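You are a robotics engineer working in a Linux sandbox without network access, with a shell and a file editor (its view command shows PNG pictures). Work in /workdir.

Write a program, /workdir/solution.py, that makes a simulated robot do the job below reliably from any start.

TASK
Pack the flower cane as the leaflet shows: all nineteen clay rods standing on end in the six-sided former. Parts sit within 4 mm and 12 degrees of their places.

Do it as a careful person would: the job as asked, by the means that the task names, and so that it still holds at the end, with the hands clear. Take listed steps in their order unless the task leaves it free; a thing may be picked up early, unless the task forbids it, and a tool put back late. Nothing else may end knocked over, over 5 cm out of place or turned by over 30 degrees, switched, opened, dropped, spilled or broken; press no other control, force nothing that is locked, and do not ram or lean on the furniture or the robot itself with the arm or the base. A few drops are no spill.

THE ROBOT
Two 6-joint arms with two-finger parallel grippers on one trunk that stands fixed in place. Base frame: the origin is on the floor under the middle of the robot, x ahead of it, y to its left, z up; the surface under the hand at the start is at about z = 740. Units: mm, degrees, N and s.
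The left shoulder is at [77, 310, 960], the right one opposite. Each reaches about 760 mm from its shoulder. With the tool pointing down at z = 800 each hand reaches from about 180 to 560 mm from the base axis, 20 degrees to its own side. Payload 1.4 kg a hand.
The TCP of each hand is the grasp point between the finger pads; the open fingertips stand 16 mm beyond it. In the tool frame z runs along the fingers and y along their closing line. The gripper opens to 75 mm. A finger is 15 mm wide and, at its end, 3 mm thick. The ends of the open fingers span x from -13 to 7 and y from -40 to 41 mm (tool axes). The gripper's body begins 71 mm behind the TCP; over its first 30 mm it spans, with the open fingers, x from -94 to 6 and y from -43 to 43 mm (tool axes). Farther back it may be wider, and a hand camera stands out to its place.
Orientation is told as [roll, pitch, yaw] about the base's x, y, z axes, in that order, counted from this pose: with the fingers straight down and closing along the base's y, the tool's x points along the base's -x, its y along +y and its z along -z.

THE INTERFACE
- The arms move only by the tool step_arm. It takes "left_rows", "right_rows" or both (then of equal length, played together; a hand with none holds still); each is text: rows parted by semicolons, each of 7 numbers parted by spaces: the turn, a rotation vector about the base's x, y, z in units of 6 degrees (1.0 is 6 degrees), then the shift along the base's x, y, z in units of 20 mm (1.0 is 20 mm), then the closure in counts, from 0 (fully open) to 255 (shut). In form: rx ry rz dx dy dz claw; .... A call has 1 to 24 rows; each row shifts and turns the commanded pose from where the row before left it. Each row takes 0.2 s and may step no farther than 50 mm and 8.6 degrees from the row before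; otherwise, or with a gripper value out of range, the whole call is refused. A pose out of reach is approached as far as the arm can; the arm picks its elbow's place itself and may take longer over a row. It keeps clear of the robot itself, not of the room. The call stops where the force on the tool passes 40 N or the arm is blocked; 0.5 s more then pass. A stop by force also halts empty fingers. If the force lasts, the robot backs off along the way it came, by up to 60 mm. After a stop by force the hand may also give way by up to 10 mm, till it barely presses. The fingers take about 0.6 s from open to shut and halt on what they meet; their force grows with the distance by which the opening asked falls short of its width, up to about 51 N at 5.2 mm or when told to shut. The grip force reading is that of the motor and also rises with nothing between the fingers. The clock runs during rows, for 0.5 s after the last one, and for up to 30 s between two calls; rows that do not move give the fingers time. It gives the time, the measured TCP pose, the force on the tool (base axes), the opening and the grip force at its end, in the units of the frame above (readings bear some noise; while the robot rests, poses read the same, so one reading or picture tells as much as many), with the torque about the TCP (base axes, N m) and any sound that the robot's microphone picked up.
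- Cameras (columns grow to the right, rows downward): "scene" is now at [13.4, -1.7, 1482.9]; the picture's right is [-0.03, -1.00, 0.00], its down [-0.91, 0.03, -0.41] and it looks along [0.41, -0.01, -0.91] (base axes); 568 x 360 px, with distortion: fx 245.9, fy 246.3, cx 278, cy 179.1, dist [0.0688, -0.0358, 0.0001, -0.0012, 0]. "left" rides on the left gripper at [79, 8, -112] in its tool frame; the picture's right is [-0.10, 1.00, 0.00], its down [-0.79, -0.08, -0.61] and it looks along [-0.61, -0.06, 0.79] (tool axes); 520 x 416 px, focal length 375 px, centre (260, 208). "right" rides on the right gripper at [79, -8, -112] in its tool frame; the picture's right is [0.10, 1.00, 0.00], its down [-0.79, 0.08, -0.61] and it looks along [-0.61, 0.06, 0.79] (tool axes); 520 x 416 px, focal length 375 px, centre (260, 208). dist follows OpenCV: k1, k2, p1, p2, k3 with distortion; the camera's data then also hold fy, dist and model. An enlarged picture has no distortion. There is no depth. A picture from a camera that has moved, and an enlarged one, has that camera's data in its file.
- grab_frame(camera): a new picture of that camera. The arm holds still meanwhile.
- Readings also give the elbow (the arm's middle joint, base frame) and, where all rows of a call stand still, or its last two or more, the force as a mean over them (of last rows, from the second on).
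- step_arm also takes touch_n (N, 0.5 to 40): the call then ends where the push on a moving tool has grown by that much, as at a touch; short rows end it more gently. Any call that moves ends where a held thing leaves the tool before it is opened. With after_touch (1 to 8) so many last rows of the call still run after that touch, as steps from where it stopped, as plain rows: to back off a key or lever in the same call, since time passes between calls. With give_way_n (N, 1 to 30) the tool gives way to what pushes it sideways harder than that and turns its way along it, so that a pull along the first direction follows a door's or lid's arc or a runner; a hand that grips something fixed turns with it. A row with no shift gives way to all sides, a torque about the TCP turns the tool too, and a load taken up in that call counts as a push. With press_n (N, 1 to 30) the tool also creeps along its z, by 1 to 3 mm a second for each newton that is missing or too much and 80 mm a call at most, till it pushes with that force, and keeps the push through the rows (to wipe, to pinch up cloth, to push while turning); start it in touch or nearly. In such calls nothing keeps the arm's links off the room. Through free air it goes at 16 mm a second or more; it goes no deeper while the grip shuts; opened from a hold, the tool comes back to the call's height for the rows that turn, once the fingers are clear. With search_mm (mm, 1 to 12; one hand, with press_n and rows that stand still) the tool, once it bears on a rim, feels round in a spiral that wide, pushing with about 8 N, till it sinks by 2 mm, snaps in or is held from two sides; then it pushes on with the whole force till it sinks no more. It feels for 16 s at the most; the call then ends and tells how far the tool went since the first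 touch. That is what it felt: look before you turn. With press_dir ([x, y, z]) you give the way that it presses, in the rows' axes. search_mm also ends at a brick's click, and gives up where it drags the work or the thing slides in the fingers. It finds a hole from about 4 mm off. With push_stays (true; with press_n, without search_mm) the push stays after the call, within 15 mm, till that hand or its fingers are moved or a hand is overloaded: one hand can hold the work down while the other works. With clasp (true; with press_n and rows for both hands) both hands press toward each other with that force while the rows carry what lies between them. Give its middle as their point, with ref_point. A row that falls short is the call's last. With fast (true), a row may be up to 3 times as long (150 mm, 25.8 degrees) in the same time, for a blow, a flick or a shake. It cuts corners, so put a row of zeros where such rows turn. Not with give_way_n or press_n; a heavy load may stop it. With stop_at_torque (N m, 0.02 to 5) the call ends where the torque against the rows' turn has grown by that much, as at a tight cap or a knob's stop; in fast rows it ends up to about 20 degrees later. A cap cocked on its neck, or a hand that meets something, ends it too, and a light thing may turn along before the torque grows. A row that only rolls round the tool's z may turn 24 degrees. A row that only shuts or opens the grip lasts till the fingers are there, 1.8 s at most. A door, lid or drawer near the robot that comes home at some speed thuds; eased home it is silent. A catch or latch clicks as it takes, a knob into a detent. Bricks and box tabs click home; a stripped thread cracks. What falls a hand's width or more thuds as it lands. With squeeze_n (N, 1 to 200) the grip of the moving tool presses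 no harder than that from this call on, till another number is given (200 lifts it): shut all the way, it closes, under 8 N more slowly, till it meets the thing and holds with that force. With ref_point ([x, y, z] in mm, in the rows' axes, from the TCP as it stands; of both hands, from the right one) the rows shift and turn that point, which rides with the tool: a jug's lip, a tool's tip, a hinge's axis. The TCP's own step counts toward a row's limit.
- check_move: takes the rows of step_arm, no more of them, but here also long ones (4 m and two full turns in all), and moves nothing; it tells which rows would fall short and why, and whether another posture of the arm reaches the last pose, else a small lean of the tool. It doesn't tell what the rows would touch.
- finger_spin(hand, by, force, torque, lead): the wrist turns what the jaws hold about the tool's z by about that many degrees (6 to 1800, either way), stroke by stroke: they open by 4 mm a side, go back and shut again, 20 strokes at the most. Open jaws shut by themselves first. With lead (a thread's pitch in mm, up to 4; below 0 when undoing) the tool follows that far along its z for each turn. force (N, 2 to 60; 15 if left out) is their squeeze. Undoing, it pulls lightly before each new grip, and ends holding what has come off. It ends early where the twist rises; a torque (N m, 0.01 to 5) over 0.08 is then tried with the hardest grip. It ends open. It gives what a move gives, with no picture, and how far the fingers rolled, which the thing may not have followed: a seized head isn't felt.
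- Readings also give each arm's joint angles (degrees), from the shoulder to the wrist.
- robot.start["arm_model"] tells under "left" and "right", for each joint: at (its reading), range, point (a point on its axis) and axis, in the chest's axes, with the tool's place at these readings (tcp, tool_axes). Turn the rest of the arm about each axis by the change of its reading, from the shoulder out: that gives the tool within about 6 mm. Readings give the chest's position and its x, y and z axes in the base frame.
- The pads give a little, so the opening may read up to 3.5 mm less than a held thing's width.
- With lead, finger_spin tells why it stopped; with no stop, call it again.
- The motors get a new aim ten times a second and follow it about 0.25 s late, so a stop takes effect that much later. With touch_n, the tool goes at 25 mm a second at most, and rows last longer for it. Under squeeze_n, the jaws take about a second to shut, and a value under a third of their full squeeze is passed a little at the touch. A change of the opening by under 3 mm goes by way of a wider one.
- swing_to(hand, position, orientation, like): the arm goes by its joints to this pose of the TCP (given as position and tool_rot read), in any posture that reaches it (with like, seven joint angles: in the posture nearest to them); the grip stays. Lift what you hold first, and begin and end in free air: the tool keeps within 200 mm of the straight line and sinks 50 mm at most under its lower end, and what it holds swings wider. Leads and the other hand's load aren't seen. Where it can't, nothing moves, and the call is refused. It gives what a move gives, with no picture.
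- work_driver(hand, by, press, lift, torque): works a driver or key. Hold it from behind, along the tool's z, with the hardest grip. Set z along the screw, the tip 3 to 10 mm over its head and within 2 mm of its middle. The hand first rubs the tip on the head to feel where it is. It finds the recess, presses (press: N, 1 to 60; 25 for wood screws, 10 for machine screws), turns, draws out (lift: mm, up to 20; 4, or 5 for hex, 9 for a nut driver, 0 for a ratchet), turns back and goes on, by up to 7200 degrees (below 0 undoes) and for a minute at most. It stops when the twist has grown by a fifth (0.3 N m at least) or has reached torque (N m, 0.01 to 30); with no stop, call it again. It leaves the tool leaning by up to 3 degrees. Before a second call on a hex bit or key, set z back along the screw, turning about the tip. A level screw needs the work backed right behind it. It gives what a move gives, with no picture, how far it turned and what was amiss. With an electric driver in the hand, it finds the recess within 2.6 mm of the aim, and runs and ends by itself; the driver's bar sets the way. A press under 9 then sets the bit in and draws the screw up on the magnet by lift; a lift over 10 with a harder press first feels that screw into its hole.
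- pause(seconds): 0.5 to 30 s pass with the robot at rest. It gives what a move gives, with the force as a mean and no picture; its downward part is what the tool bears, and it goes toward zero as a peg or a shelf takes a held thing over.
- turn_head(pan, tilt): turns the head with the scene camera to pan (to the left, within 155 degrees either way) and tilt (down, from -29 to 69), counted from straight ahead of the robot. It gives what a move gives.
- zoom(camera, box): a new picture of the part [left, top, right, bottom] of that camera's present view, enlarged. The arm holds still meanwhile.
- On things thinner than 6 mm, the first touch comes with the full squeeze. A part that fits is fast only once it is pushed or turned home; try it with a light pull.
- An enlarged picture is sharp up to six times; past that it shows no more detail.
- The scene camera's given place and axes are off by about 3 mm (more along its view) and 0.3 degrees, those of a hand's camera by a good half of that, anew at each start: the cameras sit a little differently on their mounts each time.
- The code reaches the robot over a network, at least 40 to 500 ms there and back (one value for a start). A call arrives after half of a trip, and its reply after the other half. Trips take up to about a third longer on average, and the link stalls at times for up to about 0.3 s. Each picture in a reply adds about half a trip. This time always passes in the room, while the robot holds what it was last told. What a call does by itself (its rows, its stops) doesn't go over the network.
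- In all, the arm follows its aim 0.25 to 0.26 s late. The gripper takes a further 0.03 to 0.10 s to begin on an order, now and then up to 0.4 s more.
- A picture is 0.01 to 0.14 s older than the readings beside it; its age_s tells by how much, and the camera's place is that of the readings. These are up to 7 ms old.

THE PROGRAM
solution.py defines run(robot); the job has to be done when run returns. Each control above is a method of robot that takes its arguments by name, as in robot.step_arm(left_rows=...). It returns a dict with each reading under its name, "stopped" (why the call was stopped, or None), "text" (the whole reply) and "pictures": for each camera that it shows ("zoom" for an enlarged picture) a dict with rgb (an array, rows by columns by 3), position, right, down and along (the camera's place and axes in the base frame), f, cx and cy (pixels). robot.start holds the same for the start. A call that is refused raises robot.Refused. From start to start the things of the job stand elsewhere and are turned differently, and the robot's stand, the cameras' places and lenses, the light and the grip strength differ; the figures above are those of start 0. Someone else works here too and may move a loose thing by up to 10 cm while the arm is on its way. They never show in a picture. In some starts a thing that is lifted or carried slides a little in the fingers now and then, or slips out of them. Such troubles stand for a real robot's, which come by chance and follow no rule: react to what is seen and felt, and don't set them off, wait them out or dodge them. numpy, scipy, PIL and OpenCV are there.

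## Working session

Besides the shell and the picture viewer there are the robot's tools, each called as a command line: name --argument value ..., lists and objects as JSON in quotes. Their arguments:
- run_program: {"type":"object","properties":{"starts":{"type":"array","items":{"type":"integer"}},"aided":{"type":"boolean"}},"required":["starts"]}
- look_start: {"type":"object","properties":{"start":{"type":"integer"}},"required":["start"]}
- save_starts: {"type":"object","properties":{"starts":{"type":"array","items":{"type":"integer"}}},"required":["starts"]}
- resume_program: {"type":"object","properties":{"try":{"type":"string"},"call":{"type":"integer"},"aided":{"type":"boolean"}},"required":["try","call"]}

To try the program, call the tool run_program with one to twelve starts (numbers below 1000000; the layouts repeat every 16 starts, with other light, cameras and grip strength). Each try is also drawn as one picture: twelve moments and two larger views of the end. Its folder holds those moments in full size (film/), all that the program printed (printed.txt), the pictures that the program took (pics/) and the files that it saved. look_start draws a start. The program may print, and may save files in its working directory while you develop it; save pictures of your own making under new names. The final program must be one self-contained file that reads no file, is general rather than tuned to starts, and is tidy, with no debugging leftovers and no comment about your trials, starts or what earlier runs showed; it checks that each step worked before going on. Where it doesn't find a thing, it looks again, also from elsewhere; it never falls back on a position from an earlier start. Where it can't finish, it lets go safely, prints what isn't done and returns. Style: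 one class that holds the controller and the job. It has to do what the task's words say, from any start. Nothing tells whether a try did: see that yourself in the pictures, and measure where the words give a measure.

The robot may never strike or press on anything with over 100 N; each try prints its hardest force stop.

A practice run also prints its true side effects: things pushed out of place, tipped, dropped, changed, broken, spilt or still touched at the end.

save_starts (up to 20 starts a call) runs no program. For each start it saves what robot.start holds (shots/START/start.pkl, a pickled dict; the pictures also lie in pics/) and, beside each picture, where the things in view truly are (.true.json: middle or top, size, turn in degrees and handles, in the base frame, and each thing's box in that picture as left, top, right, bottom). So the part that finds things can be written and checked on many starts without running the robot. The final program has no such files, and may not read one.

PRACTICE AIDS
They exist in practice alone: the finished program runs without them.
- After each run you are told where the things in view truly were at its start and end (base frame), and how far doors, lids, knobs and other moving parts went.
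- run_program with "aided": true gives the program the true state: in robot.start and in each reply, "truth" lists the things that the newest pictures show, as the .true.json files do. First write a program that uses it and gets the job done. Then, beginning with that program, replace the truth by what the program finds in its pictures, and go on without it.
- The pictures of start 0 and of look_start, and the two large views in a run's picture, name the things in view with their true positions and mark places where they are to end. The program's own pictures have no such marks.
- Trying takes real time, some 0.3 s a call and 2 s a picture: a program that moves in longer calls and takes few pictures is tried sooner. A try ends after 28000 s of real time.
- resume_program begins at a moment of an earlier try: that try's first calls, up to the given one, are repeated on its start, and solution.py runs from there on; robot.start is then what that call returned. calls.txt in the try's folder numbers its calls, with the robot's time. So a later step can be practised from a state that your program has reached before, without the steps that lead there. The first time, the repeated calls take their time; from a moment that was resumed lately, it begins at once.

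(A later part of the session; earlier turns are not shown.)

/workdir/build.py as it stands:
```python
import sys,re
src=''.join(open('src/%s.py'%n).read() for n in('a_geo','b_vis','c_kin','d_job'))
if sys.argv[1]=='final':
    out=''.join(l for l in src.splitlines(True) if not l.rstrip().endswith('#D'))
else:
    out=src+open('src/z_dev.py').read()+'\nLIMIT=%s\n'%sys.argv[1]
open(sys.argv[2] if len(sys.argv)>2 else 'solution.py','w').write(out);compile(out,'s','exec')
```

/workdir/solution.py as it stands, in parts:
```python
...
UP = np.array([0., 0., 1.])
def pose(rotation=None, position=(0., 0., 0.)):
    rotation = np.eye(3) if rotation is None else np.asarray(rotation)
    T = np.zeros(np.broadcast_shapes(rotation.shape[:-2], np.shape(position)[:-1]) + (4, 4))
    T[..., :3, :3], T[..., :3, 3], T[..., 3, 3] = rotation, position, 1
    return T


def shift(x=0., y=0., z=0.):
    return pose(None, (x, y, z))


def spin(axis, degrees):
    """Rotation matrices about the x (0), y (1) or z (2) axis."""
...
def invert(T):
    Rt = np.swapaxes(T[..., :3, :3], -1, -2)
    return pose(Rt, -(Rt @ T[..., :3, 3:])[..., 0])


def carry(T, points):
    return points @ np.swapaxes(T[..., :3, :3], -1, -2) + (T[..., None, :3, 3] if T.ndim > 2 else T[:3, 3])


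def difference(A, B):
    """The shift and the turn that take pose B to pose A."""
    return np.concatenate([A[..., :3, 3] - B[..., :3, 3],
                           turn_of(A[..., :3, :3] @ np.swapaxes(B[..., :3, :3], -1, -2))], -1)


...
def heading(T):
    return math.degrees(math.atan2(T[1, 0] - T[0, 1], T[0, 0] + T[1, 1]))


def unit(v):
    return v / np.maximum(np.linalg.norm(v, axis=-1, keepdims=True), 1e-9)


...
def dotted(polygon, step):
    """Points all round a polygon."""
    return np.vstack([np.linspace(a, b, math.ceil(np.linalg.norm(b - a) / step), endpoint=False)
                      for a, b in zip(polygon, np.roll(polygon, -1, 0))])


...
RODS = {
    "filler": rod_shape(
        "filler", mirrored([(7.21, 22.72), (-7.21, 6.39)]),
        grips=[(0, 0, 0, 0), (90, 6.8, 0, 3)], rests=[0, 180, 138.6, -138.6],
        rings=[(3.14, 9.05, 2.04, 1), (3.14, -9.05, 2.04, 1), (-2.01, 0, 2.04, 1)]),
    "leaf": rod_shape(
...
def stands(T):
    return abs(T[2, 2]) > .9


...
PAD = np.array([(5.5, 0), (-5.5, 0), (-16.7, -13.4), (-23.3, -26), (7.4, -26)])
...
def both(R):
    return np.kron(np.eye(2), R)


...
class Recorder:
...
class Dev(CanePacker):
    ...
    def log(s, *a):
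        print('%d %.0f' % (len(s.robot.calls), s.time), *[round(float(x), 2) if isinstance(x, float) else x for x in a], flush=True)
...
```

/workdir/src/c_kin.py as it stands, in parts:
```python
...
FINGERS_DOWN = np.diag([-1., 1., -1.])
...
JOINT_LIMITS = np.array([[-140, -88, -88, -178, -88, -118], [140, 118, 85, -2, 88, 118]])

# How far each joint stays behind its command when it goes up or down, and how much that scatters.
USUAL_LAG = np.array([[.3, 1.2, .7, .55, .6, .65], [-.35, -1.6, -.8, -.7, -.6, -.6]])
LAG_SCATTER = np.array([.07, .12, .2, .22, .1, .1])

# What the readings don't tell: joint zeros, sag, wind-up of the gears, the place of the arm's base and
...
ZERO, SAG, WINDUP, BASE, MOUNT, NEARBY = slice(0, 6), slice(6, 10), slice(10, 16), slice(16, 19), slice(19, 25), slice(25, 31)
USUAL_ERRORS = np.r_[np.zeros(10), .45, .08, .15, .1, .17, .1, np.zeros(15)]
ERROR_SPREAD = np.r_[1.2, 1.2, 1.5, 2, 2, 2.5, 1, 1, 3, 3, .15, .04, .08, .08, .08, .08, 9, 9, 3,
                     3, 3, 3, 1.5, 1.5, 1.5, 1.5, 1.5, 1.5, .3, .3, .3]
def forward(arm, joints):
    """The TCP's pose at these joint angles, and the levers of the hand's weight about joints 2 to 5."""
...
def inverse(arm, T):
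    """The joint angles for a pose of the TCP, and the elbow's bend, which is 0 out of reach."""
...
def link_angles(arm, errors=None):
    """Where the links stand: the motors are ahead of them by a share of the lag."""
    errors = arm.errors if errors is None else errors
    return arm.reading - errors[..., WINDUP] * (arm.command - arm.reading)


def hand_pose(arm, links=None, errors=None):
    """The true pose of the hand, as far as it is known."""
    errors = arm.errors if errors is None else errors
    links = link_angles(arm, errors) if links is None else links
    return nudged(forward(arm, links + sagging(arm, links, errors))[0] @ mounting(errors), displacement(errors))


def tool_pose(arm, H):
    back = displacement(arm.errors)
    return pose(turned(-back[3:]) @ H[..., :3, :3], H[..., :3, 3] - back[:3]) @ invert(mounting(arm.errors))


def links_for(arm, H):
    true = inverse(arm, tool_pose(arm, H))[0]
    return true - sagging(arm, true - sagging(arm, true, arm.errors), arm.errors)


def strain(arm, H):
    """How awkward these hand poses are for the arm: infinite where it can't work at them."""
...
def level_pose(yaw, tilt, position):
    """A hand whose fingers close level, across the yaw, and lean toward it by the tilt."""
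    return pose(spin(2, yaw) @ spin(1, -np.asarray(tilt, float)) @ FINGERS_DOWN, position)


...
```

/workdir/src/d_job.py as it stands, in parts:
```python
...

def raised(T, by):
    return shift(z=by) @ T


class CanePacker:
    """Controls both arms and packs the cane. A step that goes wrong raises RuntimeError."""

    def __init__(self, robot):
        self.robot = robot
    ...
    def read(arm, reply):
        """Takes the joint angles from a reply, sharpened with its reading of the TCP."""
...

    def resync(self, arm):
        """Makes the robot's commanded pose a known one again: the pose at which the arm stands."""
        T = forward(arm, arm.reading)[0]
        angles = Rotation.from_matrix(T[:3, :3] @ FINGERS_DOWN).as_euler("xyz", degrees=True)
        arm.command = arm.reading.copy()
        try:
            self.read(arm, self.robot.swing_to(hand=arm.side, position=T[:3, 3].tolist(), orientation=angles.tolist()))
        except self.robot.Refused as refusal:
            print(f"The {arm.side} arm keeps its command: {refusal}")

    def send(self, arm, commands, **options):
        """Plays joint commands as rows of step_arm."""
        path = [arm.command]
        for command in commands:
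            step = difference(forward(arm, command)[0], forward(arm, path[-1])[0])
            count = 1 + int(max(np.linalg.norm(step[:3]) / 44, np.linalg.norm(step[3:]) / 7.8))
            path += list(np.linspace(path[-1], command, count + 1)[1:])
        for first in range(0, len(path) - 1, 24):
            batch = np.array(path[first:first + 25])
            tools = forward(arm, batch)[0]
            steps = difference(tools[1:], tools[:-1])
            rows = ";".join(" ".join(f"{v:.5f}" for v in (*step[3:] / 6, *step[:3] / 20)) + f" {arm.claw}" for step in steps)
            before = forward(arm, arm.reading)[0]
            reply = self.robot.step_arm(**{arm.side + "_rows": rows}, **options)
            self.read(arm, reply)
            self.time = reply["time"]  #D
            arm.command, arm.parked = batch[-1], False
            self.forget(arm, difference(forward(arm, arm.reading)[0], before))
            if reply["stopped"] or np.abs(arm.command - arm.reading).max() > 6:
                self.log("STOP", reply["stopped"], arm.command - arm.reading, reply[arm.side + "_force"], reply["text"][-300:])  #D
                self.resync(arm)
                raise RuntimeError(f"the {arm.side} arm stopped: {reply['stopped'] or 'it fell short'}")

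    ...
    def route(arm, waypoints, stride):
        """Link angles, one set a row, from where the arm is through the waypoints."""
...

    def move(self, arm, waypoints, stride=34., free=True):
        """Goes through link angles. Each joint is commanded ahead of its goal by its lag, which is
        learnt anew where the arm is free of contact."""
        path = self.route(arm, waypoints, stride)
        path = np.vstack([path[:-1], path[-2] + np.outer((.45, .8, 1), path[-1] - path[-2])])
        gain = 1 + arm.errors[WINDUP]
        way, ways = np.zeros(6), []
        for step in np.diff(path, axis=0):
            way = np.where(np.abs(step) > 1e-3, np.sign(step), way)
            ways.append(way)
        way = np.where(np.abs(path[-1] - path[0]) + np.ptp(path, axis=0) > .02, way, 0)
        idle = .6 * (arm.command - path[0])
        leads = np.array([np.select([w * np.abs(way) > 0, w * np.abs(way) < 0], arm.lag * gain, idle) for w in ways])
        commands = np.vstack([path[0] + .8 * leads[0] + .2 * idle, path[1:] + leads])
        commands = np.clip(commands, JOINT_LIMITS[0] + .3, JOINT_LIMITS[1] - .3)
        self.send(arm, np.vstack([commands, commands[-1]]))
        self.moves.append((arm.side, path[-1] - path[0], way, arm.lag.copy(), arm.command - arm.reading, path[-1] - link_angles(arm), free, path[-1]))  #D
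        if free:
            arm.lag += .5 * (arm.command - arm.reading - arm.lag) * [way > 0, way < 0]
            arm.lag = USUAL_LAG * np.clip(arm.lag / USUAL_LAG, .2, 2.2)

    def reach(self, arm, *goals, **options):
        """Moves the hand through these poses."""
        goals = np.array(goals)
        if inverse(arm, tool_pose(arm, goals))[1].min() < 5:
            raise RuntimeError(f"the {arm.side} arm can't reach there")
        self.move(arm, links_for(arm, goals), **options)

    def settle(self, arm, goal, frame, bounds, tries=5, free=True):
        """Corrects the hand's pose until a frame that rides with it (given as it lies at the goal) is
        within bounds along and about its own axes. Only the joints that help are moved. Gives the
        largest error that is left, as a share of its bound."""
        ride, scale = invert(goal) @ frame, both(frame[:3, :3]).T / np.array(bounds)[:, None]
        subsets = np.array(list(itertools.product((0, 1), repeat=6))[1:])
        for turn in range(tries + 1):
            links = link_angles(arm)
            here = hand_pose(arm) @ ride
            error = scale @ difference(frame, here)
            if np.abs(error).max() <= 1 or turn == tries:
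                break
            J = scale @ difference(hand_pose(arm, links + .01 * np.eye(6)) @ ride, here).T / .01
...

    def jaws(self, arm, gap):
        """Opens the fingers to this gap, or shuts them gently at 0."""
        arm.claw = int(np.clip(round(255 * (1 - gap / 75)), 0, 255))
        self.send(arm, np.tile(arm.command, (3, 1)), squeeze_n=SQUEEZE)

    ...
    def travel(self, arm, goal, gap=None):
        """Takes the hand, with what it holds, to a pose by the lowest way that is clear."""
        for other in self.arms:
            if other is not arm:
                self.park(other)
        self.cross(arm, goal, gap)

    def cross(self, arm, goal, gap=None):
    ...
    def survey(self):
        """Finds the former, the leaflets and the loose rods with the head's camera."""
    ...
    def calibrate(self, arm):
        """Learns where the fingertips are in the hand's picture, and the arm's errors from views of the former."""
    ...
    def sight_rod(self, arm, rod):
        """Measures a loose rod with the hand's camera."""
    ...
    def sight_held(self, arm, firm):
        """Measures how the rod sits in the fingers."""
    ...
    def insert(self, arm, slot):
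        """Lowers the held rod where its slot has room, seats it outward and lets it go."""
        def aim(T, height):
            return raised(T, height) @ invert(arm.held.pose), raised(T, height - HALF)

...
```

```bash
cd /workdir && cp -r src src_015 && python - <<'E'
import re
p='src/c_kin.py';s=open(p).read()
s=s.replace('''# How far each joint stays behind its command when it goes up or down, and how much that scatters.
USUAL_LAG = np.array([[.3, 1.2, .7, .55, .6, .65], [-.35, -1.6, -.8, -.7, -.6, -.6]])
LAG_SCATTER = np.array([.07, .12, .2, .22, .1, .1])
''','''# How far each link stays behind its command when it goes up or down, how much that scatters, the least
# step that it makes without sticking, and the lag over which its gear winds up.
USUAL_LAG = np.array([[.52, 1.25, .75, .65, .68, .6], [-.52, -1.65, -.85, -.8, -.72, -.62]])
LAG_SCATTER = np.array([.07, .12, .17, .17, .1, .1])
LEAST_STEP = np.array([.25, .55, .6, .6, .45, .45])
GEAR_PLAY = np.array([.2, 1.3, .5, .5, .42, .42])
''')
s=s.replace('''USUAL_ERRORS = np.r_[np.zeros(10), .45, .08, .15, .1, .17, .1, np.zeros(15)]
ERROR_SPREAD = np.r_[1.2, 1.2, 1.5, 2, 2, 2.5, 1, 1, 3, 3, .15, .04, .08, .08, .08, .08, 9, 9, 3,''','''USUAL_ERRORS = np.r_[np.zeros(10), .178, .08, .02, .01, .088, .062, np.zeros(15)]
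ERROR_SPREAD = np.r_[1.2, 1.2, 1.5, 2, 2, 2.5, 1, 1, 3, 3, .03, .03, .03, .03, .03, .03, 9, 9, 3,''')
s=s.replace('''    """Where the links stand: the motors are ahead of them by a share of the lag."""''','''    """Where the links stand: the motors are ahead of them by the gears' wind-up."""''')
s=s.replace("errors[..., WINDUP] * (arm.command - arm.reading)","errors[..., WINDUP] * np.tanh((arm.command - arm.reading) / GEAR_PLAY)")
open(p,'w').write(s)

p='src/d_job.py';s=open(p).read()
a=s.index('    def resync(self, arm):');b=s.index('    def send(self')
s=s[:a]+'''    def resync(self, arm, command):
        """Sets the robot's commanded pose outright, since rows only add to it and their sum drifts."""
        T = forward(arm, command)[0]
        angles = Rotation.from_matrix(T[:3, :3] @ FINGERS_DOWN).as_euler("xyz", degrees=True)
        arm.command = command.copy()
        try:
            self.read(arm, self.robot.swing_to(hand=arm.side, position=T[:3, 3].tolist(), orientation=angles.tolist()))
        except self.robot.Refused as refusal:
            print(f"The {arm.side} arm keeps its command: {refusal}")

'''+s[b:]
s=s.replace("                self.resync(arm)\n                raise","                self.resync(arm, arm.reading)\n                raise")
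s=s.replace("            self.resync(arm)\n","            self.resync(arm, arm.reading)\n")
a=s.index('    def move(self, arm, waypoints');b=s.index('    def jaws(self')
s=s[:a]+'''    def move(self, arm, waypoints, stride=34., free=True):
        """Goes through link angles. Each joint is commanded ahead of its goal by its lag, which is
        learnt anew where the arm is free of contact."""
        path = self.route(arm, waypoints, stride)
        path = np.vstack([path[:-1], path[-2] + np.outer((.45, .8, 1), path[-1] - path[-2])])
        way, run, ways = np.zeros(6), np.zeros(6), []
        for step in np.diff(path, axis=0):
            run = np.where(step * run < -1e-6, step, run + step)
            way = np.where(np.abs(step) > 1e-3, np.sign(step), way)
            ways.append(way)
        idle = .6 * (arm.command - path[0])
        leads = np.array([np.select([w > 0, w < 0], arm.lag, idle) for w in ways])
        commands = np.vstack([path[0] + .8 * leads[0] + .2 * idle, path[1:] + leads])
        commands = np.clip(commands, JOINT_LIMITS[0] + .3, JOINT_LIMITS[1] - .3)
        self.send(arm, np.vstack([commands, commands[-1], commands[-1]]))
        self.moves.append((arm.side, run, way, arm.lag.copy(), arm.command - arm.reading, path[-1] - link_angles(arm), free, path[-1]))  #D
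        if free:
            arm.lag += .4 * (arm.command - link_angles(arm) - arm.lag) * [run > LEAST_STEP, run < -LEAST_STEP]
            arm.lag = USUAL_LAG * np.clip(arm.lag / USUAL_LAG, .1, 2.4)

    def reach(self, arm, *goals, **options):
        """Moves the hand through these poses."""
        goals = np.array(goals)
        if inverse(arm, tool_pose(arm, goals))[1].min() < 5:
            raise RuntimeError(f"the {arm.side} arm can't reach there")
        self.move(arm, links_for(arm, goals), **options)

    @staticmethod
    def miss(arm, aim):
        """How far the hand is from an aim, as shares of its bounds."""
        here = hand_pose(arm) @ invert(aim.hand) @ aim.frame
        return both(aim.frame[:3, :3]).T @ difference(aim.frame, here) / aim.bounds

    def glide(self, arm, aim, run_up=False, free=True):
        """A short, exact move. Joints stick, so only those that help take part. With a run-up, those
        that have little way to go first back away, without lowering the hand."""
        links, exact = link_angles(arm), links_for(arm, aim.hand)
        frames = hand_pose(arm, exact + np.vstack([np.zeros(6), .01 * np.eye(6)])) @ invert(aim.hand) @ aim.frame
        rates, scale = difference(frames[1:], frames[0]).T / .01, both(aim.frame[:3, :3]).T / aim.bounds[:, None]
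        J = scale @ rates
        error, effect = scale @ difference(aim.frame, frames[0]) + J @ (exact - links), (J * J).sum(0)
        subsets = np.array(list(itertools.product((0, 1), repeat=6))[1:])
        parts = J * subsets[:, None]
        steps = np.linalg.solve(np.swapaxes(parts, 1, 2) @ parts + 1e-6 * np.eye(6), (error @ parts)[..., None])[..., 0]
        short = subsets * (np.abs(steps) < LEAST_STEP)
        scatter = LAG_SCATTER * (subsets + (.2 if run_up else .6) * short)
        best = (((error - steps @ J.T) ** 2).sum(1) + scatter ** 2 @ effect).argmin()
        waypoints = [links + steps[best]]
        if run_up and short[best].any():
            away = np.where(np.abs(rates[2]) > 1, np.sign(rates[2]), -np.sign(steps[best]))
            waypoints.insert(0, links + short[best] * (steps[best] + 1.6 * LEAST_STEP * away))
        self.move(arm, waypoints, stride=6, free=free)
        self.log("    glide", steps[best], "miss", self.miss(arm, aim) * aim.bounds)  #D

    def settle(self, arm, aim, tries):
        """Corrects the hand's pose in free air."""
        for _ in range(tries):
            if np.abs(self.miss(arm, aim)).max() > 1:
                self.glide(arm, aim, run_up=True)

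    def lower(self, arm, aim, rise, tries, free=True):
        """Comes straight down to an aim, and again from above where it misses."""
        above = Record(hand=raised(aim.hand, rise), frame=raised(aim.frame, rise), bounds=aim.bounds * [1, 1, 3, 1, 1, 1])
        for turn in range(tries):
            if turn:
                self.glide(arm, above, run_up=True)
            self.glide(arm, aim, free=free)
            if np.abs(self.miss(arm, aim)).max() < 1 + .15 * turn:
                break

'''+s[b:]
s=s.replace('''def raised(T, by):
    return shift(z=by) @ T
''','''def raised(T, by):
    return shift(z=by) @ T


def make_aim(hand, frame, *bounds):
    """A pose for the hand, with bounds along and about the axes of a frame that rides with it."""
    return Record(hand=hand, frame=frame, bounds=np.array(bounds, float))
''')
open(p,'w').write(s)
E
cat > dev/x3.py <<'E'

def run(robot):
    rec = Recorder(robot); job = Dev(rec); job.snaps = []; job.snapshot = lambda: 0; job.draw = lambda *a: 0
    for arm in job.arms: job.resync(arm, arm.reading)
    job.survey(); out = []; rng = np.random.default_rng(int(robot.start['left_position'][0] * 10)); t0 = time.time()
    def grip_pose(rod, arm, tilt, off, depth=8.):
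        tilts = np.array([tilt]); T = rod.pose; corners = carry(T, RODS[rod.kind].corners); top = corners[:, 2].max()
        pad = np.insert(np.vstack([dotted(PAD * s + (1 - s) * PAD.mean(0), 1) for s in (1, .8, .6)]), 1, 0, axis=1)
        pads = carry(level_pose(0, tilts, (0, 0, 0)), pad); lowest = pads[..., 2].min(1)
        used = pads[..., 2] < lowest[:, None] + depth; ahead = (pads[..., 0] * used).sum(1) / used.sum(1); best = []
        for (angle, x, y, cost), sign in itertools.product(RODS[rod.kind].grips, (1, -1)):
            if cost > 1: continue
            across = sign * unit(T[:3, :3] @ spin(2, angle)[:, 0] * [1, 1, 0]); span, front = corners @ across, np.cross(across, UP)
            middle = carry(T, np.array([x, y, 0.])); middle = (middle + across * ((span.max() + span.min()) / 2 - middle @ across)) * [1, 1, 0]
            H = level_pose(math.degrees(math.atan2(front[1], front[0])), tilts, middle - np.outer(ahead - off, front) + np.outer(top - depth - lowest, UP))[0]
            best.append((float(strain(arm, H)) + float(strain(arm, raised(H, 40))) + np.linalg.norm(difference(H, hand_pose(arm))[3:]) / 100, H, np.ptp(span), angle))
        return min(best, key=lambda b: b[0])
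    try:
      petals = [r for r in job.loose if r.kind == 'petal' and stands(r.pose)]
      arm = job.arms[0] if np.mean([r.pose[1, 3] for r in petals]) > 0 else job.arms[1]
      job.calibrate(arm)
      rods = sorted([r for r in job.loose if r.kind != 'filler' and stands(r.pose) and grip_pose(r, arm, 0, 0)[0] < 6], key=lambda r: grip_pose(r, arm, 0, 0)[0])
      conds = list(itertools.product((0, 18, 35), (-4, -2, 0, 2, 4), (6, 50))) * 2; rng.shuffle(conds)
      rod = None
      for n, (tilt, off, play) in enumerate(conds):
        if time.time() - t0 > 1100: break
        try:
            if rod is None or n % 12 == 0:
                if not rods: break
                rod = rods.pop(0)
                job.travel(arm, raised(grip_pose(rod, arm, tilt, off)[1], 28), 36); job.sight_rod(arm, rod)
            c, H, width, angle = grip_pose(rod, arm, tilt, off)
            if not np.isfinite(c): continue
            arm.claw = int(255 * (1 - (width + 15) / 75))
            job.reach(arm, raised(hand_pose(arm), 8), raised(H, 24), raised(H, 14), stride=12); job.resync(arm, arm.command); job.sight_rod(arm, rod)
            c, H, width, angle = grip_pose(rod, arm, tilt, off)
            level = pose(spin(2, math.degrees(math.atan2(-H[0, 1], H[1, 1]))), H[:3, 3])
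            job.settle(arm, make_aim(raised(H, 14), raised(level, 14), 1.5, 1, 3, 1.2, 2, 1.5), 2)
            job.lower(arm, make_aim(H, level, 1.2, 1.2, 1, 1.2, 2, 1.5), 12, 3)
            seat = invert(hand_pose(arm)) @ rod.pose; job.jaws(arm, 0); gap = arm.gap
            job.loose = [r for r in job.loose if r is not rod]
            arm.held = Record(kind=rod.kind, pose=seat, width=width); ground = rod.pose[2, 3]
            job.reach(arm, raised(H, 22), stride=8); job.sight_held(arm, True)
            P = pose(spin(2, heading(rod.pose)), rod.pose[:3, 3] + 9.5 * UP)
            job.lower(arm, make_aim(P @ invert(arm.held.pose), P, 3, 3, 1.2, 1, 1, 3), 10, 2)
            before = hand_pose(arm) @ arm.held.pose; held = arm.held.pose; arm.held = None
            job.jaws(arm, min(width + play, 75)); job.loose.append(rod)
            rod.pose = pose(spin(2, heading(before)), (*before[:2, 3], ground)); rod.sure = True
            row = dict(kind=rod.kind, angle=angle, tilt=tilt, off=off, play=play, held=held, before=before, hand=hand_pose(arm), ground=ground, after=None, gap=gap, width=width); out.append(row)
            job.sight_rod(arm, rod); row['after'] = rod.pose.copy(); row['truth'] = [t for t in rec.calls[-1][2].get('truth', []) if 'rod' in str(t)]
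            job.log('DROP', rod.kind, angle, tilt, off, play, level[:3, :3].T @ (rod.pose[:3, 3] - before[:3, 3]))
        except RuntimeError as e:
            job.log('LOST', e, tilt, off, play); arm.held = None; job.jaws(arm, 50); job.reach(arm, raised(hand_pose(arm), 30)); rod = None
    except BaseException:
        traceback.print_exc(file=__import__('sys').stdout)
    pickle.dump((out, job.moves), open('drop.pkl', 'wb'))
    print('\n' * 1200, len(out))
E
python build.py 19 && cat dev/x3.py >> solution.py
```

```text
(no output)
```

run_program --starts '[162,170,175,166]' --aided true

```text
start 162: the program ran to its end; ended at 1274 s after 630 calls; force stops 0; side effects: none; picture: runs/018_start162/film.png
truly, at the start (base frame, mm): petal rod middle [361.0, 76.0, 763.0], turned -124.0 degrees; petal rod middle [386.0, 127.0, 763.0], turned -127.0 degrees; petal rod middle [410.0, 179.0, 763.0], turned -126.0 degrees; petal rod middle [429.0, 44.0, 763.0], turned -106.0 degrees; petal rod middle [453.0, 95.0, 763.0], turned -123.0 degrees; petal rod middle [478.0, 147.0, 763.0], turned -118.0 degrees; leaf rod middle [435.0, 232.0, 763.0], turned -126.0 degrees; leaf rod middle [503.0, 200.0, 763.0], turned -118.0 degrees; leaf rod middle [460.0, 285.0, 763.0], turned -127.0 degrees; leaf rod middle [334.0, -375.0, 763.0], turned -53.0 degrees; leaf rod middle [400.0, -341.0, 763.0], turned -64.0 degrees; leaf rod middle [361.0, -428.0, 763.0], turned -76.0 degrees; filler rod middle [242.0, -229.0, 763.0], turned -27.0 degrees; filler rod middle [280.0, -272.0, 763.0], turned -57.0 degrees; filler rod middle [307.0, -323.0, 763.0], turned -70.0 degrees; filler rod middle [325.0, -185.0, 763.0], turned -66.0 degrees
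truly, at the end (base frame, mm): petal rod middle [390.0, 73.0, 756.0], turned -94.0 degrees; petal rod middle [394.0, 128.0, 763.0], turned -125.0 degrees; petal rod middle [408.0, 205.0, 756.0], turned 176.0 degrees; petal rod middle [441.0, 42.0, 763.0], turned -102.0 degrees; petal rod middle [454.0, 95.0, 763.0], turned -123.0 degrees; petal rod middle [478.0, 144.0, 763.0], turned -119.0 degrees; leaf rod middle [453.0, 211.0, 752.0], turned -144.0 degrees; leaf rod middle [522.0, 184.0, 752.0], turned -136.0 degrees; leaf rod middle [461.0, 285.0, 763.0], turned -127.0 degrees; leaf rod middle [334.0, -375.0, 763.0], turned -53.0 degrees; leaf rod middle [400.0, -341.0, 763.0], turned -64.0 degrees; leaf rod middle [361.0, -428.0, 763.0], turned -76.0 degrees; filler rod middle [242.0, -229.0, 763.0], turned -27.0 degrees; filler rod middle [280.0, -272.0, 763.0], turned -57.0 degrees; filler rod middle [307.0, -323.0, 763.0], turned -70.0 degrees; filler rod middle [325.0, -185.0, 763.0], turned -66.0 degrees
  0.02 -0.09  0.08]
614 1243   held 1 0.98 84 [-0.26  0.68 -1.34  1.06 -0.12 -1.39] gap 19.8
615 1246     glide [-0.41  0.    2.64 -4.    0.72 -1.12] miss [-0.2  -0.31 -2.72 -0.07 -0.29 -0.04]
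616 1248     glide [ 0.13 -0.94  0.    0.84 -0.29 -0.43] miss [-1.62  3.57  1.86  0.56  0.16  0.22]
617 1251     glide [ 0.18  1.02  0.   -1.56  0.    0.  ] miss [-0.59  1.39  0.74  0.45  0.18  0.23]
619 1252   fits petal [(np.float64(0.89), np.float64(0.76), np.float64(2.46), -119)]
619 1252   rod 15 [-0.17 -0.41 -0.31 -0.    0.    0.31]
619 1252 DROP petal -61.6 0 -2 6 [ 0.41 -0.17 -9.08]
622 1256   fits petal [(np.float64(0.79), np.float64(0.81), np.float64(2.15), -119)]
622 1256   rod 14 [-0.32  0.16 -0.26  0.   -0.   -0.13]
623 1261     glide [ 0.   -0.38  0.    0.    0.   -0.27] miss [ 0.73 -0.11 -0.4  -0.17  0.06  0.45]
624 1264     glide [ 0.    1.92  0.   -1.45 -0.18  0.39] miss [-0.09 -0.13 -0.06  0.51  0.04 -0.09]
627 1269   held 1 0.96 95 [ 0.32  0.08 -1.86  0.21 -0.04 -0.26] gap 19.4
628 1272     glide [-0.2   1.89  0.   -1.47  0.    0.  ] miss [ 1.14 -1.76  0.19  0.02  0.04 -0.12]
630 1274   fits petal [(np.float64(0.88), np.float64(0.82), np.float64(2.24), -119)]
630 1274   rod 14 [ 0.05 -0.39 -0.39 -0.   -0.    0.05]
630 1274 DROP petal -61.6 18 4 50 [ 0.39  0.05 -9.71]
















































































































































































































































































































































































































































































































































































































































































































































































































































































































































































































































































































































































































































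 44

start 170: the program ran to its end; ended at 1223 s after 670 calls; force stops 0; side effects: none; picture: runs/018_start170/film.png
truly, at the start (base frame, mm): petal rod middle [433.0, 103.0, 763.0], turned -94.0 degrees; petal rod middle [429.0, 159.0, 763.0], turned -97.0 degrees; petal rod middle [424.0, 216.0, 763.0], turned -96.0 degrees; petal rod middle [508.0, 108.0, 763.0], turned -76.0 degrees; petal rod middle [504.0, 165.0, 763.0], turned -93.0 degrees; petal rod middle [499.0, 222.0, 763.0], turned -89.0 degrees; leaf rod middle [420.0, 275.0, 763.0], turned -97.0 degrees; leaf rod middle [495.0, 281.0, 763.0], turned -88.0 degrees; leaf rod middle [415.0, 334.0, 763.0], turned -97.0 degrees; leaf rod middle [502.0, -366.0, 763.0], turned -84.0 degrees; leaf rod middle [577.0, -372.0, 763.0], turned -95.0 degrees; leaf rod middle [498.0, -425.0, 763.0], turned -107.0 degrees; filler rod middle [514.0, -194.0, 763.0], turned -106.0 degrees; filler rod middle [510.0, -251.0, 763.0], turned -89.0 degrees; filler rod middle [522.0, -306.0, 763.0], turned 71.0 degrees; filler rod middle [594.0, -199.0, 763.0], turned -97.0 degrees
truly, at the end (base frame, mm): petal rod middle [433.0, 103.0, 763.0], turned -94.0 degrees; petal rod middle [429.0, 159.0, 763.0], turned -97.0 degrees; petal rod middle [425.0, 216.0, 763.0], turned -96.0 degrees; petal rod middle [508.0, 108.0, 763.0], turned -76.0 degrees; petal rod middle [504.0, 165.0, 763.0], turned -93.0 degrees; petal rod middle [502.0, 222.0, 763.0], turned -88.0 degrees; leaf rod middle [438.0, 259.0, 763.0], turned -105.0 degrees; leaf rod middle [521.0, 264.0, 752.0], turned -110.0 degrees; leaf rod middle [418.0, 331.0, 763.0], turned -98.0 degrees; leaf rod middle [502.0, -366.0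, 763.0], turned -84.0 degrees; leaf rod middle [577.0, -372.0, 763.0], turned -95.0 degrees; leaf rod middle [498.0, -425.0, 763.0], turned -107.0 degrees; filler rod middle [514.0, -194.0, 763.0], turned -106.0 degrees; filler rod middle [510.0, -251.0, 763.0], turned -89.0 degrees; filler rod middle [522.0, -306.0, 763.0], turned 71.0 degrees; filler rod middle [594.0, -199.0, 763.0], turned -97.0 degrees
gap 18.9
654 1196     glide [ 0.25  2.15  0.   -1.92 -0.18  1.2 ] miss [-1.37  1.89  0.65  0.13  0.29  0.4 ]
656 1198   fits petal [(np.float64(0.74), np.float64(0.87), np.float64(2.08), -88)]
656 1198   rod 17 [ 0.62  0.24 -0.25 -0.    0.    0.78]
656 1198 DROP petal 0 35 2 50 [ 0.63  0.22 -9.1 ]
659 1201   fits petal [(np.float64(0.63), np.float64(0.87), np.float64(1.98), -88)]
659 1201   rod 17 [ 0.03  0.19  0.53  0.    0.   -0.26]
660 1205     glide [ 0.   -0.36  0.    0.   -0.59 -0.25] miss [ 0.63  1.76  0.27  0.43 -0.03  0.23]
661 1207     glide [0.   0.   0.   0.   0.58 0.  ] miss [ 0.18 -0.9   0.35 -0.14  0.09 -0.16]
662 1209     glide [ 0.    2.18  0.   -1.76 -0.27  0.  ] miss [-0.45  1.29 -0.04  0.06 -0.25  0.05]
663 1212     glide [ 0.   -1.94  0.    1.65  0.35  0.  ] miss [-0.82 -1.11 -0.24 -0.22  0.32 -0.29]
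664 1214     glide [ 0.    1.89  0.   -1.31 -0.41  0.  ] miss [-0.67  0.61 -0.45  0.09 -0.22  0.04]
667 1219   held 1 0.99 92 [ 0.03 -0.58 -0.51 -0.06 -0.21  0.28] gap 18.9
668 1222     glide [ 0.    2.05  0.   -1.9   0.    0.  ] miss [ 0.27 -0.17 -0.13 -0.03 -0.05  0.08]
670 1223   fits petal [(np.float64(0.68), np.float64(0.85), np.float64(2.02), -88)]
670 1223   rod 17 [ 1.11 -0.19 -0.13 -0.   -0.    0.28]
670 1223 DROP petal 0 35 -4 6 [ 1.1  -0.22 -9.76]
















































































































































































































































































































































































































































































































































































































































































































































































































































































































































































































































































































































































































































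 46

start 175: the program ran to its end; ended at 1217 s after 666 calls; force stops 0; side effects: none; picture: runs/018_start175/film.png
truly, at the start (base frame, mm): petal rod middle [452.0, 110.0, 763.0], turned -75.0 degrees; petal rod middle [430.0, 163.0, 763.0], turned -78.0 degrees; petal rod middle [407.0, 215.0, 763.0], turned -77.0 degrees; petal rod middle [521.0, 140.0, 763.0], turned -57.0 degrees; petal rod middle [499.0, 192.0, 763.0], turned -74.0 degrees; petal rod middle [476.0, 245.0, 763.0], turned -70.0 degrees; leaf rod middle [384.0, 269.0, 763.0], turned -78.0 degrees; leaf rod middle [453.0, 299.0, 763.0], turned -69.0 degrees; leaf rod middle [360.0, 323.0, 763.0], turned -78.0 degrees; leaf rod middle [430.0, -354.0, 763.0], turned -80.0 degrees; leaf rod middle [505.0, -354.0, 763.0], turned -91.0 degrees; leaf rod middle [337.0, -471.0, 757.0], turned -81.0 degrees; filler rod middle [428.0, -181.0, 763.0], turned -101.0 degrees; filler rod middle [429.0, -238.0, 763.0], turned -84.0 degrees; filler rod middle [429.0, -295.0, 763.0], turned -97.0 degrees; filler rod middle [508.0, -181.0, 763.0], turned -93.0 degrees
truly, at the end (base frame, mm): petal rod middle [453.0, 110.0, 763.0], turned -75.0 degrees; petal rod middle [430.0, 163.0, 763.0], turned -78.0 degrees; petal rod middle [407.0, 215.0, 763.0], turned -77.0 degrees; petal rod middle [521.0, 140.0, 763.0], turned -57.0 degrees; petal rod middle [500.0, 191.0, 763.0], turned -77.0 degrees; petal rod middle [484.0, 241.0, 763.0], turned -72.0 degrees; leaf rod middle [369.0, 256.0, 752.0], turned -60.0 degrees; leaf rod middle [464.0, 284.0, 763.0], turned -71.0 degrees; leaf rod middle [384.0, 318.0, 752.0], turned -98.0 degrees; leaf rod middle [430.0, -354.0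, 763.0], turned -80.0 degrees; leaf rod middle [505.0, -354.0, 763.0], turned -91.0 degrees; leaf rod middle [337.0, -471.0, 757.0], turned -81.0 degrees; filler rod middle [428.0, -181.0, 763.0], turned -101.0 degrees; filler rod middle [429.0, -238.0, 763.0], turned -84.0 degrees; filler rod middle [429.0, -295.0, 763.0], turned -97.0 degrees; filler rod middle [508.0, -181.0, 763.0], turned -93.0 degrees
88   fits petal [(np.float64(0.81), np.float64(0.76), np.float64(2.1), -77)]
652 1188   rod 14 [-0.05 -0.11 -0.38 -0.   -0.   -0.03]
653 1191     glide [ 0.    0.    0.   -0.82  0.   -0.25] miss [ 0.88  0.76  2.38 -0.25 -0.21  0.06]
654 1193     glide [ 0.    1.49  0.   -1.26 -0.27  0.  ] miss [-0.4   1.06  1.08  0.32  0.1   0.09]
655 1196     glide [ 0.   -1.69  0.    1.    0.14  0.  ] miss [ 0.54  2.27 -0.8   0.05  0.12 -0.01]
656 1199     glide [ 0.    1.67  0.   -1.72  0.    0.  ] miss [ 1.28  3.63  1.96  0.96  0.   -0.03]
657 1201     glide [ 0.   -1.86  0.    0.52 -0.33  0.  ] miss [-1.42  2.02  2.11  0.17  0.29  0.19]
658 1204     glide [ 0.    1.34  0.   -1.41  0.48  0.  ] miss [ 1.08 -3.08 -3.   -0.77 -0.02  0.01]
661 1208   held 1 1.0 87 [ 1.31  2.48 -1.34  2.35 -0.28 -0.74] gap 19.6
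662 1211     glide [-0.28 -2.16  6.97 -7.64  0.73 -0.38] miss [-0.72 -2.03 -2.16 -0.21  0.06  0.07]
663 1213     glide [ 0.   -1.06  0.    1.21  0.    0.  ] miss [-0.32 -2.23 -0.36 -0.5   0.24  0.07]
664 1215     glide [ 0.    1.37  0.   -0.63  0.    0.38] miss [ 1.61  1.82  2.82  0.78 -0.58 -0.06]
666 1217   fits petal [(np.float64(0.8), np.float64(0.77), np.float64(2.2), -77)]
666 1217   rod 14 [-0.28  0.11  0.24 -0.   -0.   -0.28]
666 1217 DROP petal 61.6 0 -4 50 [-0.03 -0.3  -6.44]
















































































































































































































































































































































































































































































































































































































































































































































































































































































































































































































































































































































































































































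 46

start 166: the program ran to its end; ended at 1262 s after 624 calls; force stops 0; side effects: none; picture: runs/018_start166/film.png
truly, at the start (base frame, mm): petal rod middle [414.0, 17.0, 763.0], turned -84.0 degrees; petal rod middle [400.0, 72.0, 763.0], turned -87.0 degrees; petal rod middle [385.0, 127.0, 763.0], turned -86.0 degrees; petal rod middle [487.0, 36.0, 763.0], turned -66.0 degrees; petal rod middle [472.0, 91.0, 763.0], turned -83.0 degrees; petal rod middle [458.0, 146.0, 763.0], turned -78.0 degrees; leaf rod middle [370.0, 184.0, 763.0], turned -87.0 degrees; leaf rod middle [443.0, 203.0, 763.0], turned -78.0 degrees; leaf rod middle [356.0, 241.0, 763.0], turned -87.0 degrees; leaf rod middle [463.0, -481.0, 763.0], turned -71.0 degrees; leaf rod middle [537.0, -469.0, 763.0], turned -82.0 degrees; leaf rod middle [472.0, -539.0, 763.0], turned -94.0 degrees; filler rod middle [435.0, -310.0, 763.0], turned -92.0 degrees; filler rod middle [444.0, -366.0, 763.0], turned -75.0 degrees; filler rod middle [453.0, -423.0, 763.0], turned -88.0 degrees; filler rod middle [514.0, -297.0, 763.0], turned -84.0 degrees
truly, at the end (base frame, mm): petal rod middle [414.0, 17.0, 763.0], turned -84.0 degrees; petal rod middle [400.0, 72.0, 763.0], turned -87.0 degrees; petal rod middle [387.0, 126.0, 763.0], turned -84.0 degrees; petal rod middle [487.0, 36.0, 763.0], turned -66.0 degrees; petal rod middle [410.0, 111.0, 763.0], turned -87.0 degrees; petal rod middle [459.0, 143.0, 763.0], turned -84.0 degrees; leaf rod middle [369.0, 183.0, 763.0], turned -86.0 degrees; leaf rod middle [454.0, 196.0, 763.0], turned -80.0 degrees; leaf rod middle [383.0, 222.0, 752.0], turned -107.0 degrees; leaf rod middle [463.0, -481.0, 763.0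], turned -71.0 degrees; leaf rod middle [537.0, -469.0, 763.0], turned -82.0 degrees; leaf rod middle [472.0, -539.0, 763.0], turned -94.0 degrees; filler rod middle [435.0, -310.0, 763.0], turned -92.0 degrees; filler rod middle [444.0, -366.0, 763.0], turned -75.0 degrees; filler rod middle [453.0, -423.0, 763.0], turned -88.0 degrees; filler rod middle [514.0, -297.0, 763.0], turned -84.0 degrees
67 -0.36  0.02 -0.44  0.28]
608 1231   held 1 1.0 97 [-1.17  0.74 -1.04 -0.23 -0.03  0.77] gap 16.4
609 1234     glide [ 0.    2.91  0.   -2.31  0.    0.  ] miss [ 0.74  0.69  0.7   0.21 -0.02  0.11]
611 1235   fits leaf [(np.float64(0.85), np.float64(0.87), np.float64(1.85), -87)]
611 1235   rod 14 [ 0.28 -0.82 -0.42  0.    0.    0.1 ]
611 1235 DROP leaf -71.4 35 -2 6 [ 0.87 -0.04 -9.22]
614 1239   fits leaf [(np.float64(0.89), np.float64(0.88), np.float64(1.89), -87)]
614 1239   rod 14 [ 0.07 -0.25  0.28 -0.    0.    0.24]
615 1244     glide [ 0.   -0.4   0.    0.    0.2   0.25] miss [ 0.28  0.15 -0.43 -0.07 -0.11  0.03]
616 1246     glide [ 0.    3.12  0.   -2.38  0.    0.  ] miss [ 0.12  0.3  -0.31  0.57 -0.54  0.04]
619 1251   held 1 1.0 103 [ 0.03 -0.32 -0.51 -0.11  0.12 -0.09] gap 16.1
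620 1255     glide [ 0.    2.95  0.   -1.89  0.    0.  ] miss [ 0.05 -2.33 -1.83 -0.38  0.02 -0.21]
621 1257     glide [ 0.   -1.82  0.    1.8   0.    0.48] miss [-1.09 -1.74 -0.8  -0.55  0.28 -0.63]
622 1260     glide [ 0.    2.19  0.   -1.04  0.   -0.88] miss [ 0.81  0.85  1.72  0.61 -0.15 -0.38]
624 1261   fits leaf [(np.float64(0.85), np.float64(0.88), np.float64(1.85), -86)]
624 1261   rod 14 [ 0.13 -0.66  0.02  0.   -0.    0.35]
624 1261 DROP leaf -71.4 35 4 50 [ 0.66 -0.12 -7.77]
















































































































































































































































































































































































































































































































































































































































































































































































































































































































































































































































































































































































































































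 46
```

```bash
cd /workdir && cat > tmp/t_drop.py <<'E'
import sys,glob,pickle
exec(open('tmp/sol.py').read())
rows=[]
for f in sorted(glob.glob('runs/%s*/drop.pkl'%sys.argv[1])):
    out,moves=pickle.load(open(f,'rb'))
    for r in out:
        H=r['hand'];L=spin(2,math.degrees(math.atan2(-H[0,1],H[1,1])));B=r['before']
        com=carry(B,np.array([-1.9 if r['kind']=='leaf' else 0,0,0]))
        tips=L.T@(H[:3,3]-com);tilt=np.degrees(np.arcsin(-H[2,0]))
        low=carry(H,np.insert(PAD,1,0,axis=1))[:,2].min();depth=B[2,3]+17-low
        d=L.T@(r['after'][:3,3]-B[:3,3]) if r['after'] is not None else np.full(3,np.nan)
        rows.append((r['kind'],r['angle'],r['tilt'],r['off'],r['play'],tips[0],depth,B[2,3]-r['ground'],d[0],d[1],f[14:17]))
for k in sorted(set(r[0] for r in rows)):
  for t in sorted(set(r[2] for r in rows)):
    for p in sorted(set(r[4] for r in rows)):
        R=sorted([r for r in rows if r[0]==k and r[2]==t and r[4]==p],key=lambda r:r[5])
        print(k,'tilt',t,'play',p,'  '.join('%.1f:(%.1f,%.1f)'%(r[5],r[8],r[9]) for r in R))
print([ (r[0],r[1],r[2],r[4],round(r[5],1),round(r[6],1),round(r[7],1)) for r in rows if np.isnan(r[8])])
print('depth',np.percentile([r[6] for r in rows],[5,50,95]),'drop',np.percentile([r[7] for r in rows],[5,50,95]))
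E
python tmp/t_drop.py 018 | sed 's/np.float64//g'; grep -h LOST runs/018*/printed.txt
```

```text
centre tilt 0 play 6 -2.4:(0.4,-0.0)  -0.8:(0.3,-0.2)  0.5:(0.5,-0.2)  2.8:(0.5,-0.3)  3.1:(1.3,0.1)
centre tilt 0 play 50 -6.0:(2.0,-0.3)  0.3:(0.7,-0.2)  1.7:(nan,nan)
centre tilt 18 play 6 -1.6:(1.7,0.2)  -0.4:(0.4,0.2)  0.4:(1.9,0.2)  3.0:(0.6,-0.1)  5.5:(0.6,0.0)  6.1:(1.2,-0.1)
centre tilt 18 play 50 -1.4:(1.2,0.1)  0.1:(1.6,-0.5)  1.8:(1.8,0.1)
centre tilt 35 play 6 3.5:(2.2,0.2)  4.5:(0.8,-0.1)  8.7:(1.6,0.4)
centre tilt 35 play 50 2.9:(1.3,-0.7)  7.8:(0.5,-0.4)
leaf tilt 0 play 6 -8.1:(-0.3,0.3)  -6.7:(nan,nan)  -5.8:(0.9,-0.5)  -5.5:(2.5,-0.4)  -5.3:(0.8,0.0)  -5.2:(3.1,-0.7)  -4.2:(0.2,-0.1)  -3.1:(0.7,0.3)  -1.6:(-0.2,0.1)  -0.8:(-0.0,0.2)  -0.3:(0.3,-0.2)  -0.1:(0.9,-0.1)  3.2:(0.4,0.0)
leaf tilt 0 play 50 -9.6:(0.2,0.0)  -8.0:(nan,nan)  -6.9:(nan,nan)  -6.4:(nan,nan)  -4.2:(0.1,-0.1)  -0.8:(1.5,1.5)  0.4:(0.2,-0.2)  0.9:(0.3,0.6)  1.2:(-0.2,0.2)  4.3:(-0.3,-0.2)
leaf tilt 18 play 6 -5.7:(0.4,0.3)  -4.8:(0.2,0.4)  -2.4:(1.6,-0.1)  -1.6:(0.1,-0.3)  -1.5:(0.5,-0.1)  -0.9:(0.6,0.1)  -0.2:(0.2,0.2)  2.0:(nan,nan)  2.8:(0.5,-0.2)  4.6:(1.7,-0.1)  5.9:(-0.6,-0.1)  6.9:(0.1,-0.1)
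leaf tilt 18 play 50 -5.0:(0.9,-0.0)  -4.4:(1.4,-0.4)  -4.2:(0.3,-0.2)  -3.0:(-0.0,-0.0)  -1.2:(nan,nan)  -0.3:(0.3,0.0)  0.3:(1.5,-0.2)  1.5:(0.5,-0.2)  1.7:(1.1,-0.4)  3.3:(0.1,0.1)  3.5:(1.0,-0.2)  3.7:(0.5,-0.3)  4.0:(1.3,-0.1)
leaf tilt 35 play 6 -0.8:(1.3,0.0)  0.0:(3.5,-0.4)  0.2:(0.9,-0.0)  1.5:(0.7,-0.2)  3.2:(0.1,-0.0)  7.1:(1.6,-0.3)  11.5:(0.3,0.1)
leaf tilt 35 play 50 -2.7:(4.4,-1.5)  -1.0:(1.6,-0.5)  0.1:(1.2,-0.1)  0.8:(1.0,-0.5)  0.8:(1.5,-0.2)  1.7:(1.7,-0.5)  3.1:(2.6,-0.1)  3.3:(0.3,0.1)  4.0:(0.9,-0.1)  5.3:(4.7,-1.3)  5.8:(0.7,-0.1)  6.5:(0.2,-0.1)  6.8:(1.6,-0.4)  7.5:(0.8,-0.2)
petal tilt 0 play 6 -5.6:(1.4,-0.0)  -4.2:(0.6,0.0)  -3.7:(0.2,-0.0)  -3.6:(-0.2,-0.2)  -3.5:(0.6,-0.0)  -3.2:(0.4,-0.2)  -3.0:(-0.1,0.4)  -2.9:(0.5,0.3)  -2.1:(0.1,-0.1)  -1.8:(0.2,-0.2)  -1.8:(0.1,-0.0)  -0.6:(0.4,-0.2)  0.3:(0.7,-0.2)  0.8:(0.7,-0.5)  2.8:(0.4,0.0)  4.0:(0.5,-0.1)
petal tilt 0 play 50 -6.2:(-0.0,-0.3)  -5.4:(0.7,-0.6)  -5.3:(-0.4,0.1)  -4.9:(0.9,-0.1)  -3.7:(0.0,-0.4)  -3.0:(0.2,0.2)  -2.5:(-0.0,0.3)  -2.5:(0.4,-0.3)  -2.0:(0.0,0.0)  -2.0:(-0.1,0.0)  -2.0:(0.1,0.1)  -1.4:(0.3,0.1)  -0.9:(0.1,-0.2)  -0.3:(nan,nan)  0.8:(-0.3,-0.1)  1.6:(0.2,-0.2)  3.1:(0.7,0.1)  4.3:(0.7,0.7)
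petal tilt 18 play 6 -4.2:(0.3,-0.1)  -2.6:(0.6,0.4)  -2.3:(0.0,0.0)  -1.6:(0.2,-0.4)  -1.4:(0.4,0.1)  -0.9:(0.2,-0.2)  -0.3:(0.5,-0.6)  -0.1:(0.2,-0.2)  1.1:(0.1,0.3)  1.8:(nan,nan)  2.2:(0.4,-0.2)  2.3:(-0.2,-0.2)  2.4:(0.2,0.0)  3.2:(-0.0,0.3)  3.7:(0.2,-0.5)  3.9:(0.4,-0.9)  4.0:(-0.3,0.0)  5.3:(0.8,-0.3)
petal tilt 18 play 50 -1.6:(-0.8,0.3)  -1.2:(0.6,-0.0)  -0.4:(-0.3,0.0)  0.0:(0.2,0.0)  1.0:(0.2,-0.5)  1.5:(-0.1,0.1)  3.3:(0.5,0.1)  3.4:(0.2,-0.0)  4.3:(0.1,0.1)  4.5:(0.7,-0.3)  4.7:(-0.6,0.7)  4.9:(0.1,-0.2)  5.7:(0.4,0.1)
petal tilt 35 play 6 -0.9:(0.5,-0.1)  0.0:(0.7,-0.3)  1.0:(1.1,-0.2)  1.8:(0.8,-0.3)  2.5:(-0.3,-0.6)  3.4:(-0.3,-0.6)  3.6:(0.8,0.1)  4.0:(0.7,-0.1)  4.9:(0.6,0.0)  5.8:(0.6,-0.3)  5.9:(0.6,-0.5)  6.3:(0.8,-0.1)  6.9:(0.2,-0.4)  7.2:(0.2,-0.1)  8.6:(0.5,0.3)
petal tilt 35 play 50 0.0:(0.3,0.1)  0.1:(0.4,-0.2)  0.3:(-0.2,0.3)  2.2:(0.6,-0.1)  4.3:(0.3,-0.1)  4.6:(0.7,0.3)  4.8:(0.1,0.1)  5.7:(0.1,-0.1)  5.9:(0.5,-0.3)  7.7:(0.6,0.2)  9.2:(0.2,0.0)
[('petal', -61.6, 18, 6, (1.8), (11.2), (9.6)), ('petal', 0, 0, 50, (-0.3), (9.2), (9.9)), ('leaf', 71.4, 18, 50, (-1.2), (10.9), (11.7)), ('leaf', 71.4, 18, 6, (2.0), (8.7), (11.7)), ('centre', 165, 0, 50, (1.7), (12.1), (10.0)), ('leaf', -71.4, 0, 6, (-6.7), (10.6), (10.2)), ('leaf', -71.4, 0, 50, (-6.4), (11.5), (11.1)), ('leaf', -71.4, 0, 50, (-8.0), (10.9), (9.3)), ('leaf', -71.4, 0, 50, (-6.9), (9.2), (9.8))]
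depth [ 7.61  9.61 11.99] drop [ 7.98  9.55 11.57]
34 63 LOST the petal rod isn't where it was 18 2 6
235 462 LOST the petal rod isn't where it was 0 0 50
323 635 LOST the leaf rod isn't where it was 18 -4 50
353 693 LOST the leaf rod isn't where it was 18 -2 6
49 96 LOST the centre rod isn't where it was 0 4 50
557 1128 LOST the leaf rod isn't where it was 0 -2 6
339 631 LOST the leaf rod isn't where it was 0 -2 50
202 365 LOST the leaf rod isn't where it was 0 -2 50
248 450 LOST the leaf rod isn't where it was 0 -4 50
```

```bash
cd /workdir && sed -n '/^2[0-9] /,/^3[0-6] /p' runs/018_start162/printed.txt | head -24 | cut -c1-150; grep -B9 "^235 462 LOST" runs/018_start162/printed.txt | cut -c1-150; grep -n "grab_frame\|zoom" runs/018_start162/calls.txt | awk '{print NR": "$0}' | sed -n '14,20p'; ls runs/018_start162/pics | head -40 | tr '\n' ' '; grep -n "grab_frame\|zoom" runs/018_start162/calls.txt | awk -F: '$1>=225 && $1<=236 {print NR": "$0}'
```

```text
22 41   former 1 26 0.93 432 [-0.08 -0.35 -1.58 -0.38  0.42 -0.08]
22 41 calibrated left [-0.19 -0.01 -0.3  -2.53  0.28  1.38  0.04 -0.06 -0.58  0.59  0.18  0.08  0.02  0.01  0.09  0.06 -6.38 -0.41 -0.84  0.45 -0.67  
22 41   travel 1 0.8 [30.   25.91]
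24 45   fits petal [(np.float64(0.86), np.float64(0.84), np.float64(2.15), -127), (np.float64(0.55), np.float64(0.83), np.float64(1.66), 172), (np.flo
24 45   rod 18 [ 1.19  0.95 -3.43 -0.    0.    3.04]
27 49   fits petal [(np.float64(0.96), np.float64(0.82), np.float64(2.25), -126)]
27 49   rod 15 [ 0.13  0.73  0.66  0.   -0.    0.79]
28 53     glide [ 0.    1.81  0.   -1.53  0.    0.68] miss [ 0.48 -0.53 -0.83  0.35 -0.34  0.33]
31 58   held 1 0.95 91 [-0.68  0.58 -2.82  0.38 -0.22  1.03] gap 19.4
225 444   fits petal [(np.float64(0.78), np.float64(0.78), np.float64(2.15), -124)]
225 444   rod 16 [ 0.32 -0.86 -0.11  0.    0.    0.31]
225 444 DROP petal 0 0 2 6 [ 0.75 -0.52 -9.03]
228 448   fits petal [(np.float64(0.76), np.float64(0.77), np.float64(2.12), -124)]
228 448   rod 16 [ 0.23  0.25  0.21 -0.    0.   -0.  ]
229 452     glide [ 0.    2.07  0.   -1.25  0.    0.  ] miss [-1.04 -0.51 -0.87  0.18 -0.55 -0.19]
232 457   held 1 1.0 89 [-0.11  0.65 -1.88 -0.51  0.06 -0.18] gap 19.0
233 460     glide [ 0.18  1.6   0.   -1.67 -0.77 -0.45] miss [ 0.75 -1.4  -0.38 -0.06 -0.07 -0.04]
235 462   fits petal [(np.float64(0.1), np.float64(0.42), np.float64(0.6), -126)]
235 462 LOST the petal rod isn't where it was 0 0 50
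14: 27:27 50.4 s grab_frame
15: 31:31 58.5 s zoom
16: 34:34 63.1 s grab_frame
17: 38:38 72.3 s grab_frame
18: 41:41 77.0 s grab_frame
19: 46:46 88.0 s zoom
20: 49:49 92.7 s grab_frame
000_left.json 000_left.png 000_right.json 000_right.png 000_scene.json 000_scene.png 008_scene.json 008_scene.png 009_zoom.json 009_zoom.png 010_zoom.json 010_zoom.png 011_zoom.json 011_zoom.png 012_zoom.json 012_zoom.png 013_zoom.json 013_zoom.png 014_zoom.json 014_zoom.png 017_left.json 017_left.png 018_left.json 018_left.png 020_left.json 020_left.png 023_left.json 023_left.png 028_left.json 028_left.png 031_left.json 031_left.png 034_left.json 034_left.png 040_zoom.json 040_zoom.png 044_left.json 044_left.png 049_left.json 049_left.png 60: 225:225 444.3 s grab_frame
61: 228:228 448.8 s grab_frame
62: 232:232 457.7 s zoom
63: 235:235 462.4 s grab_frame
```

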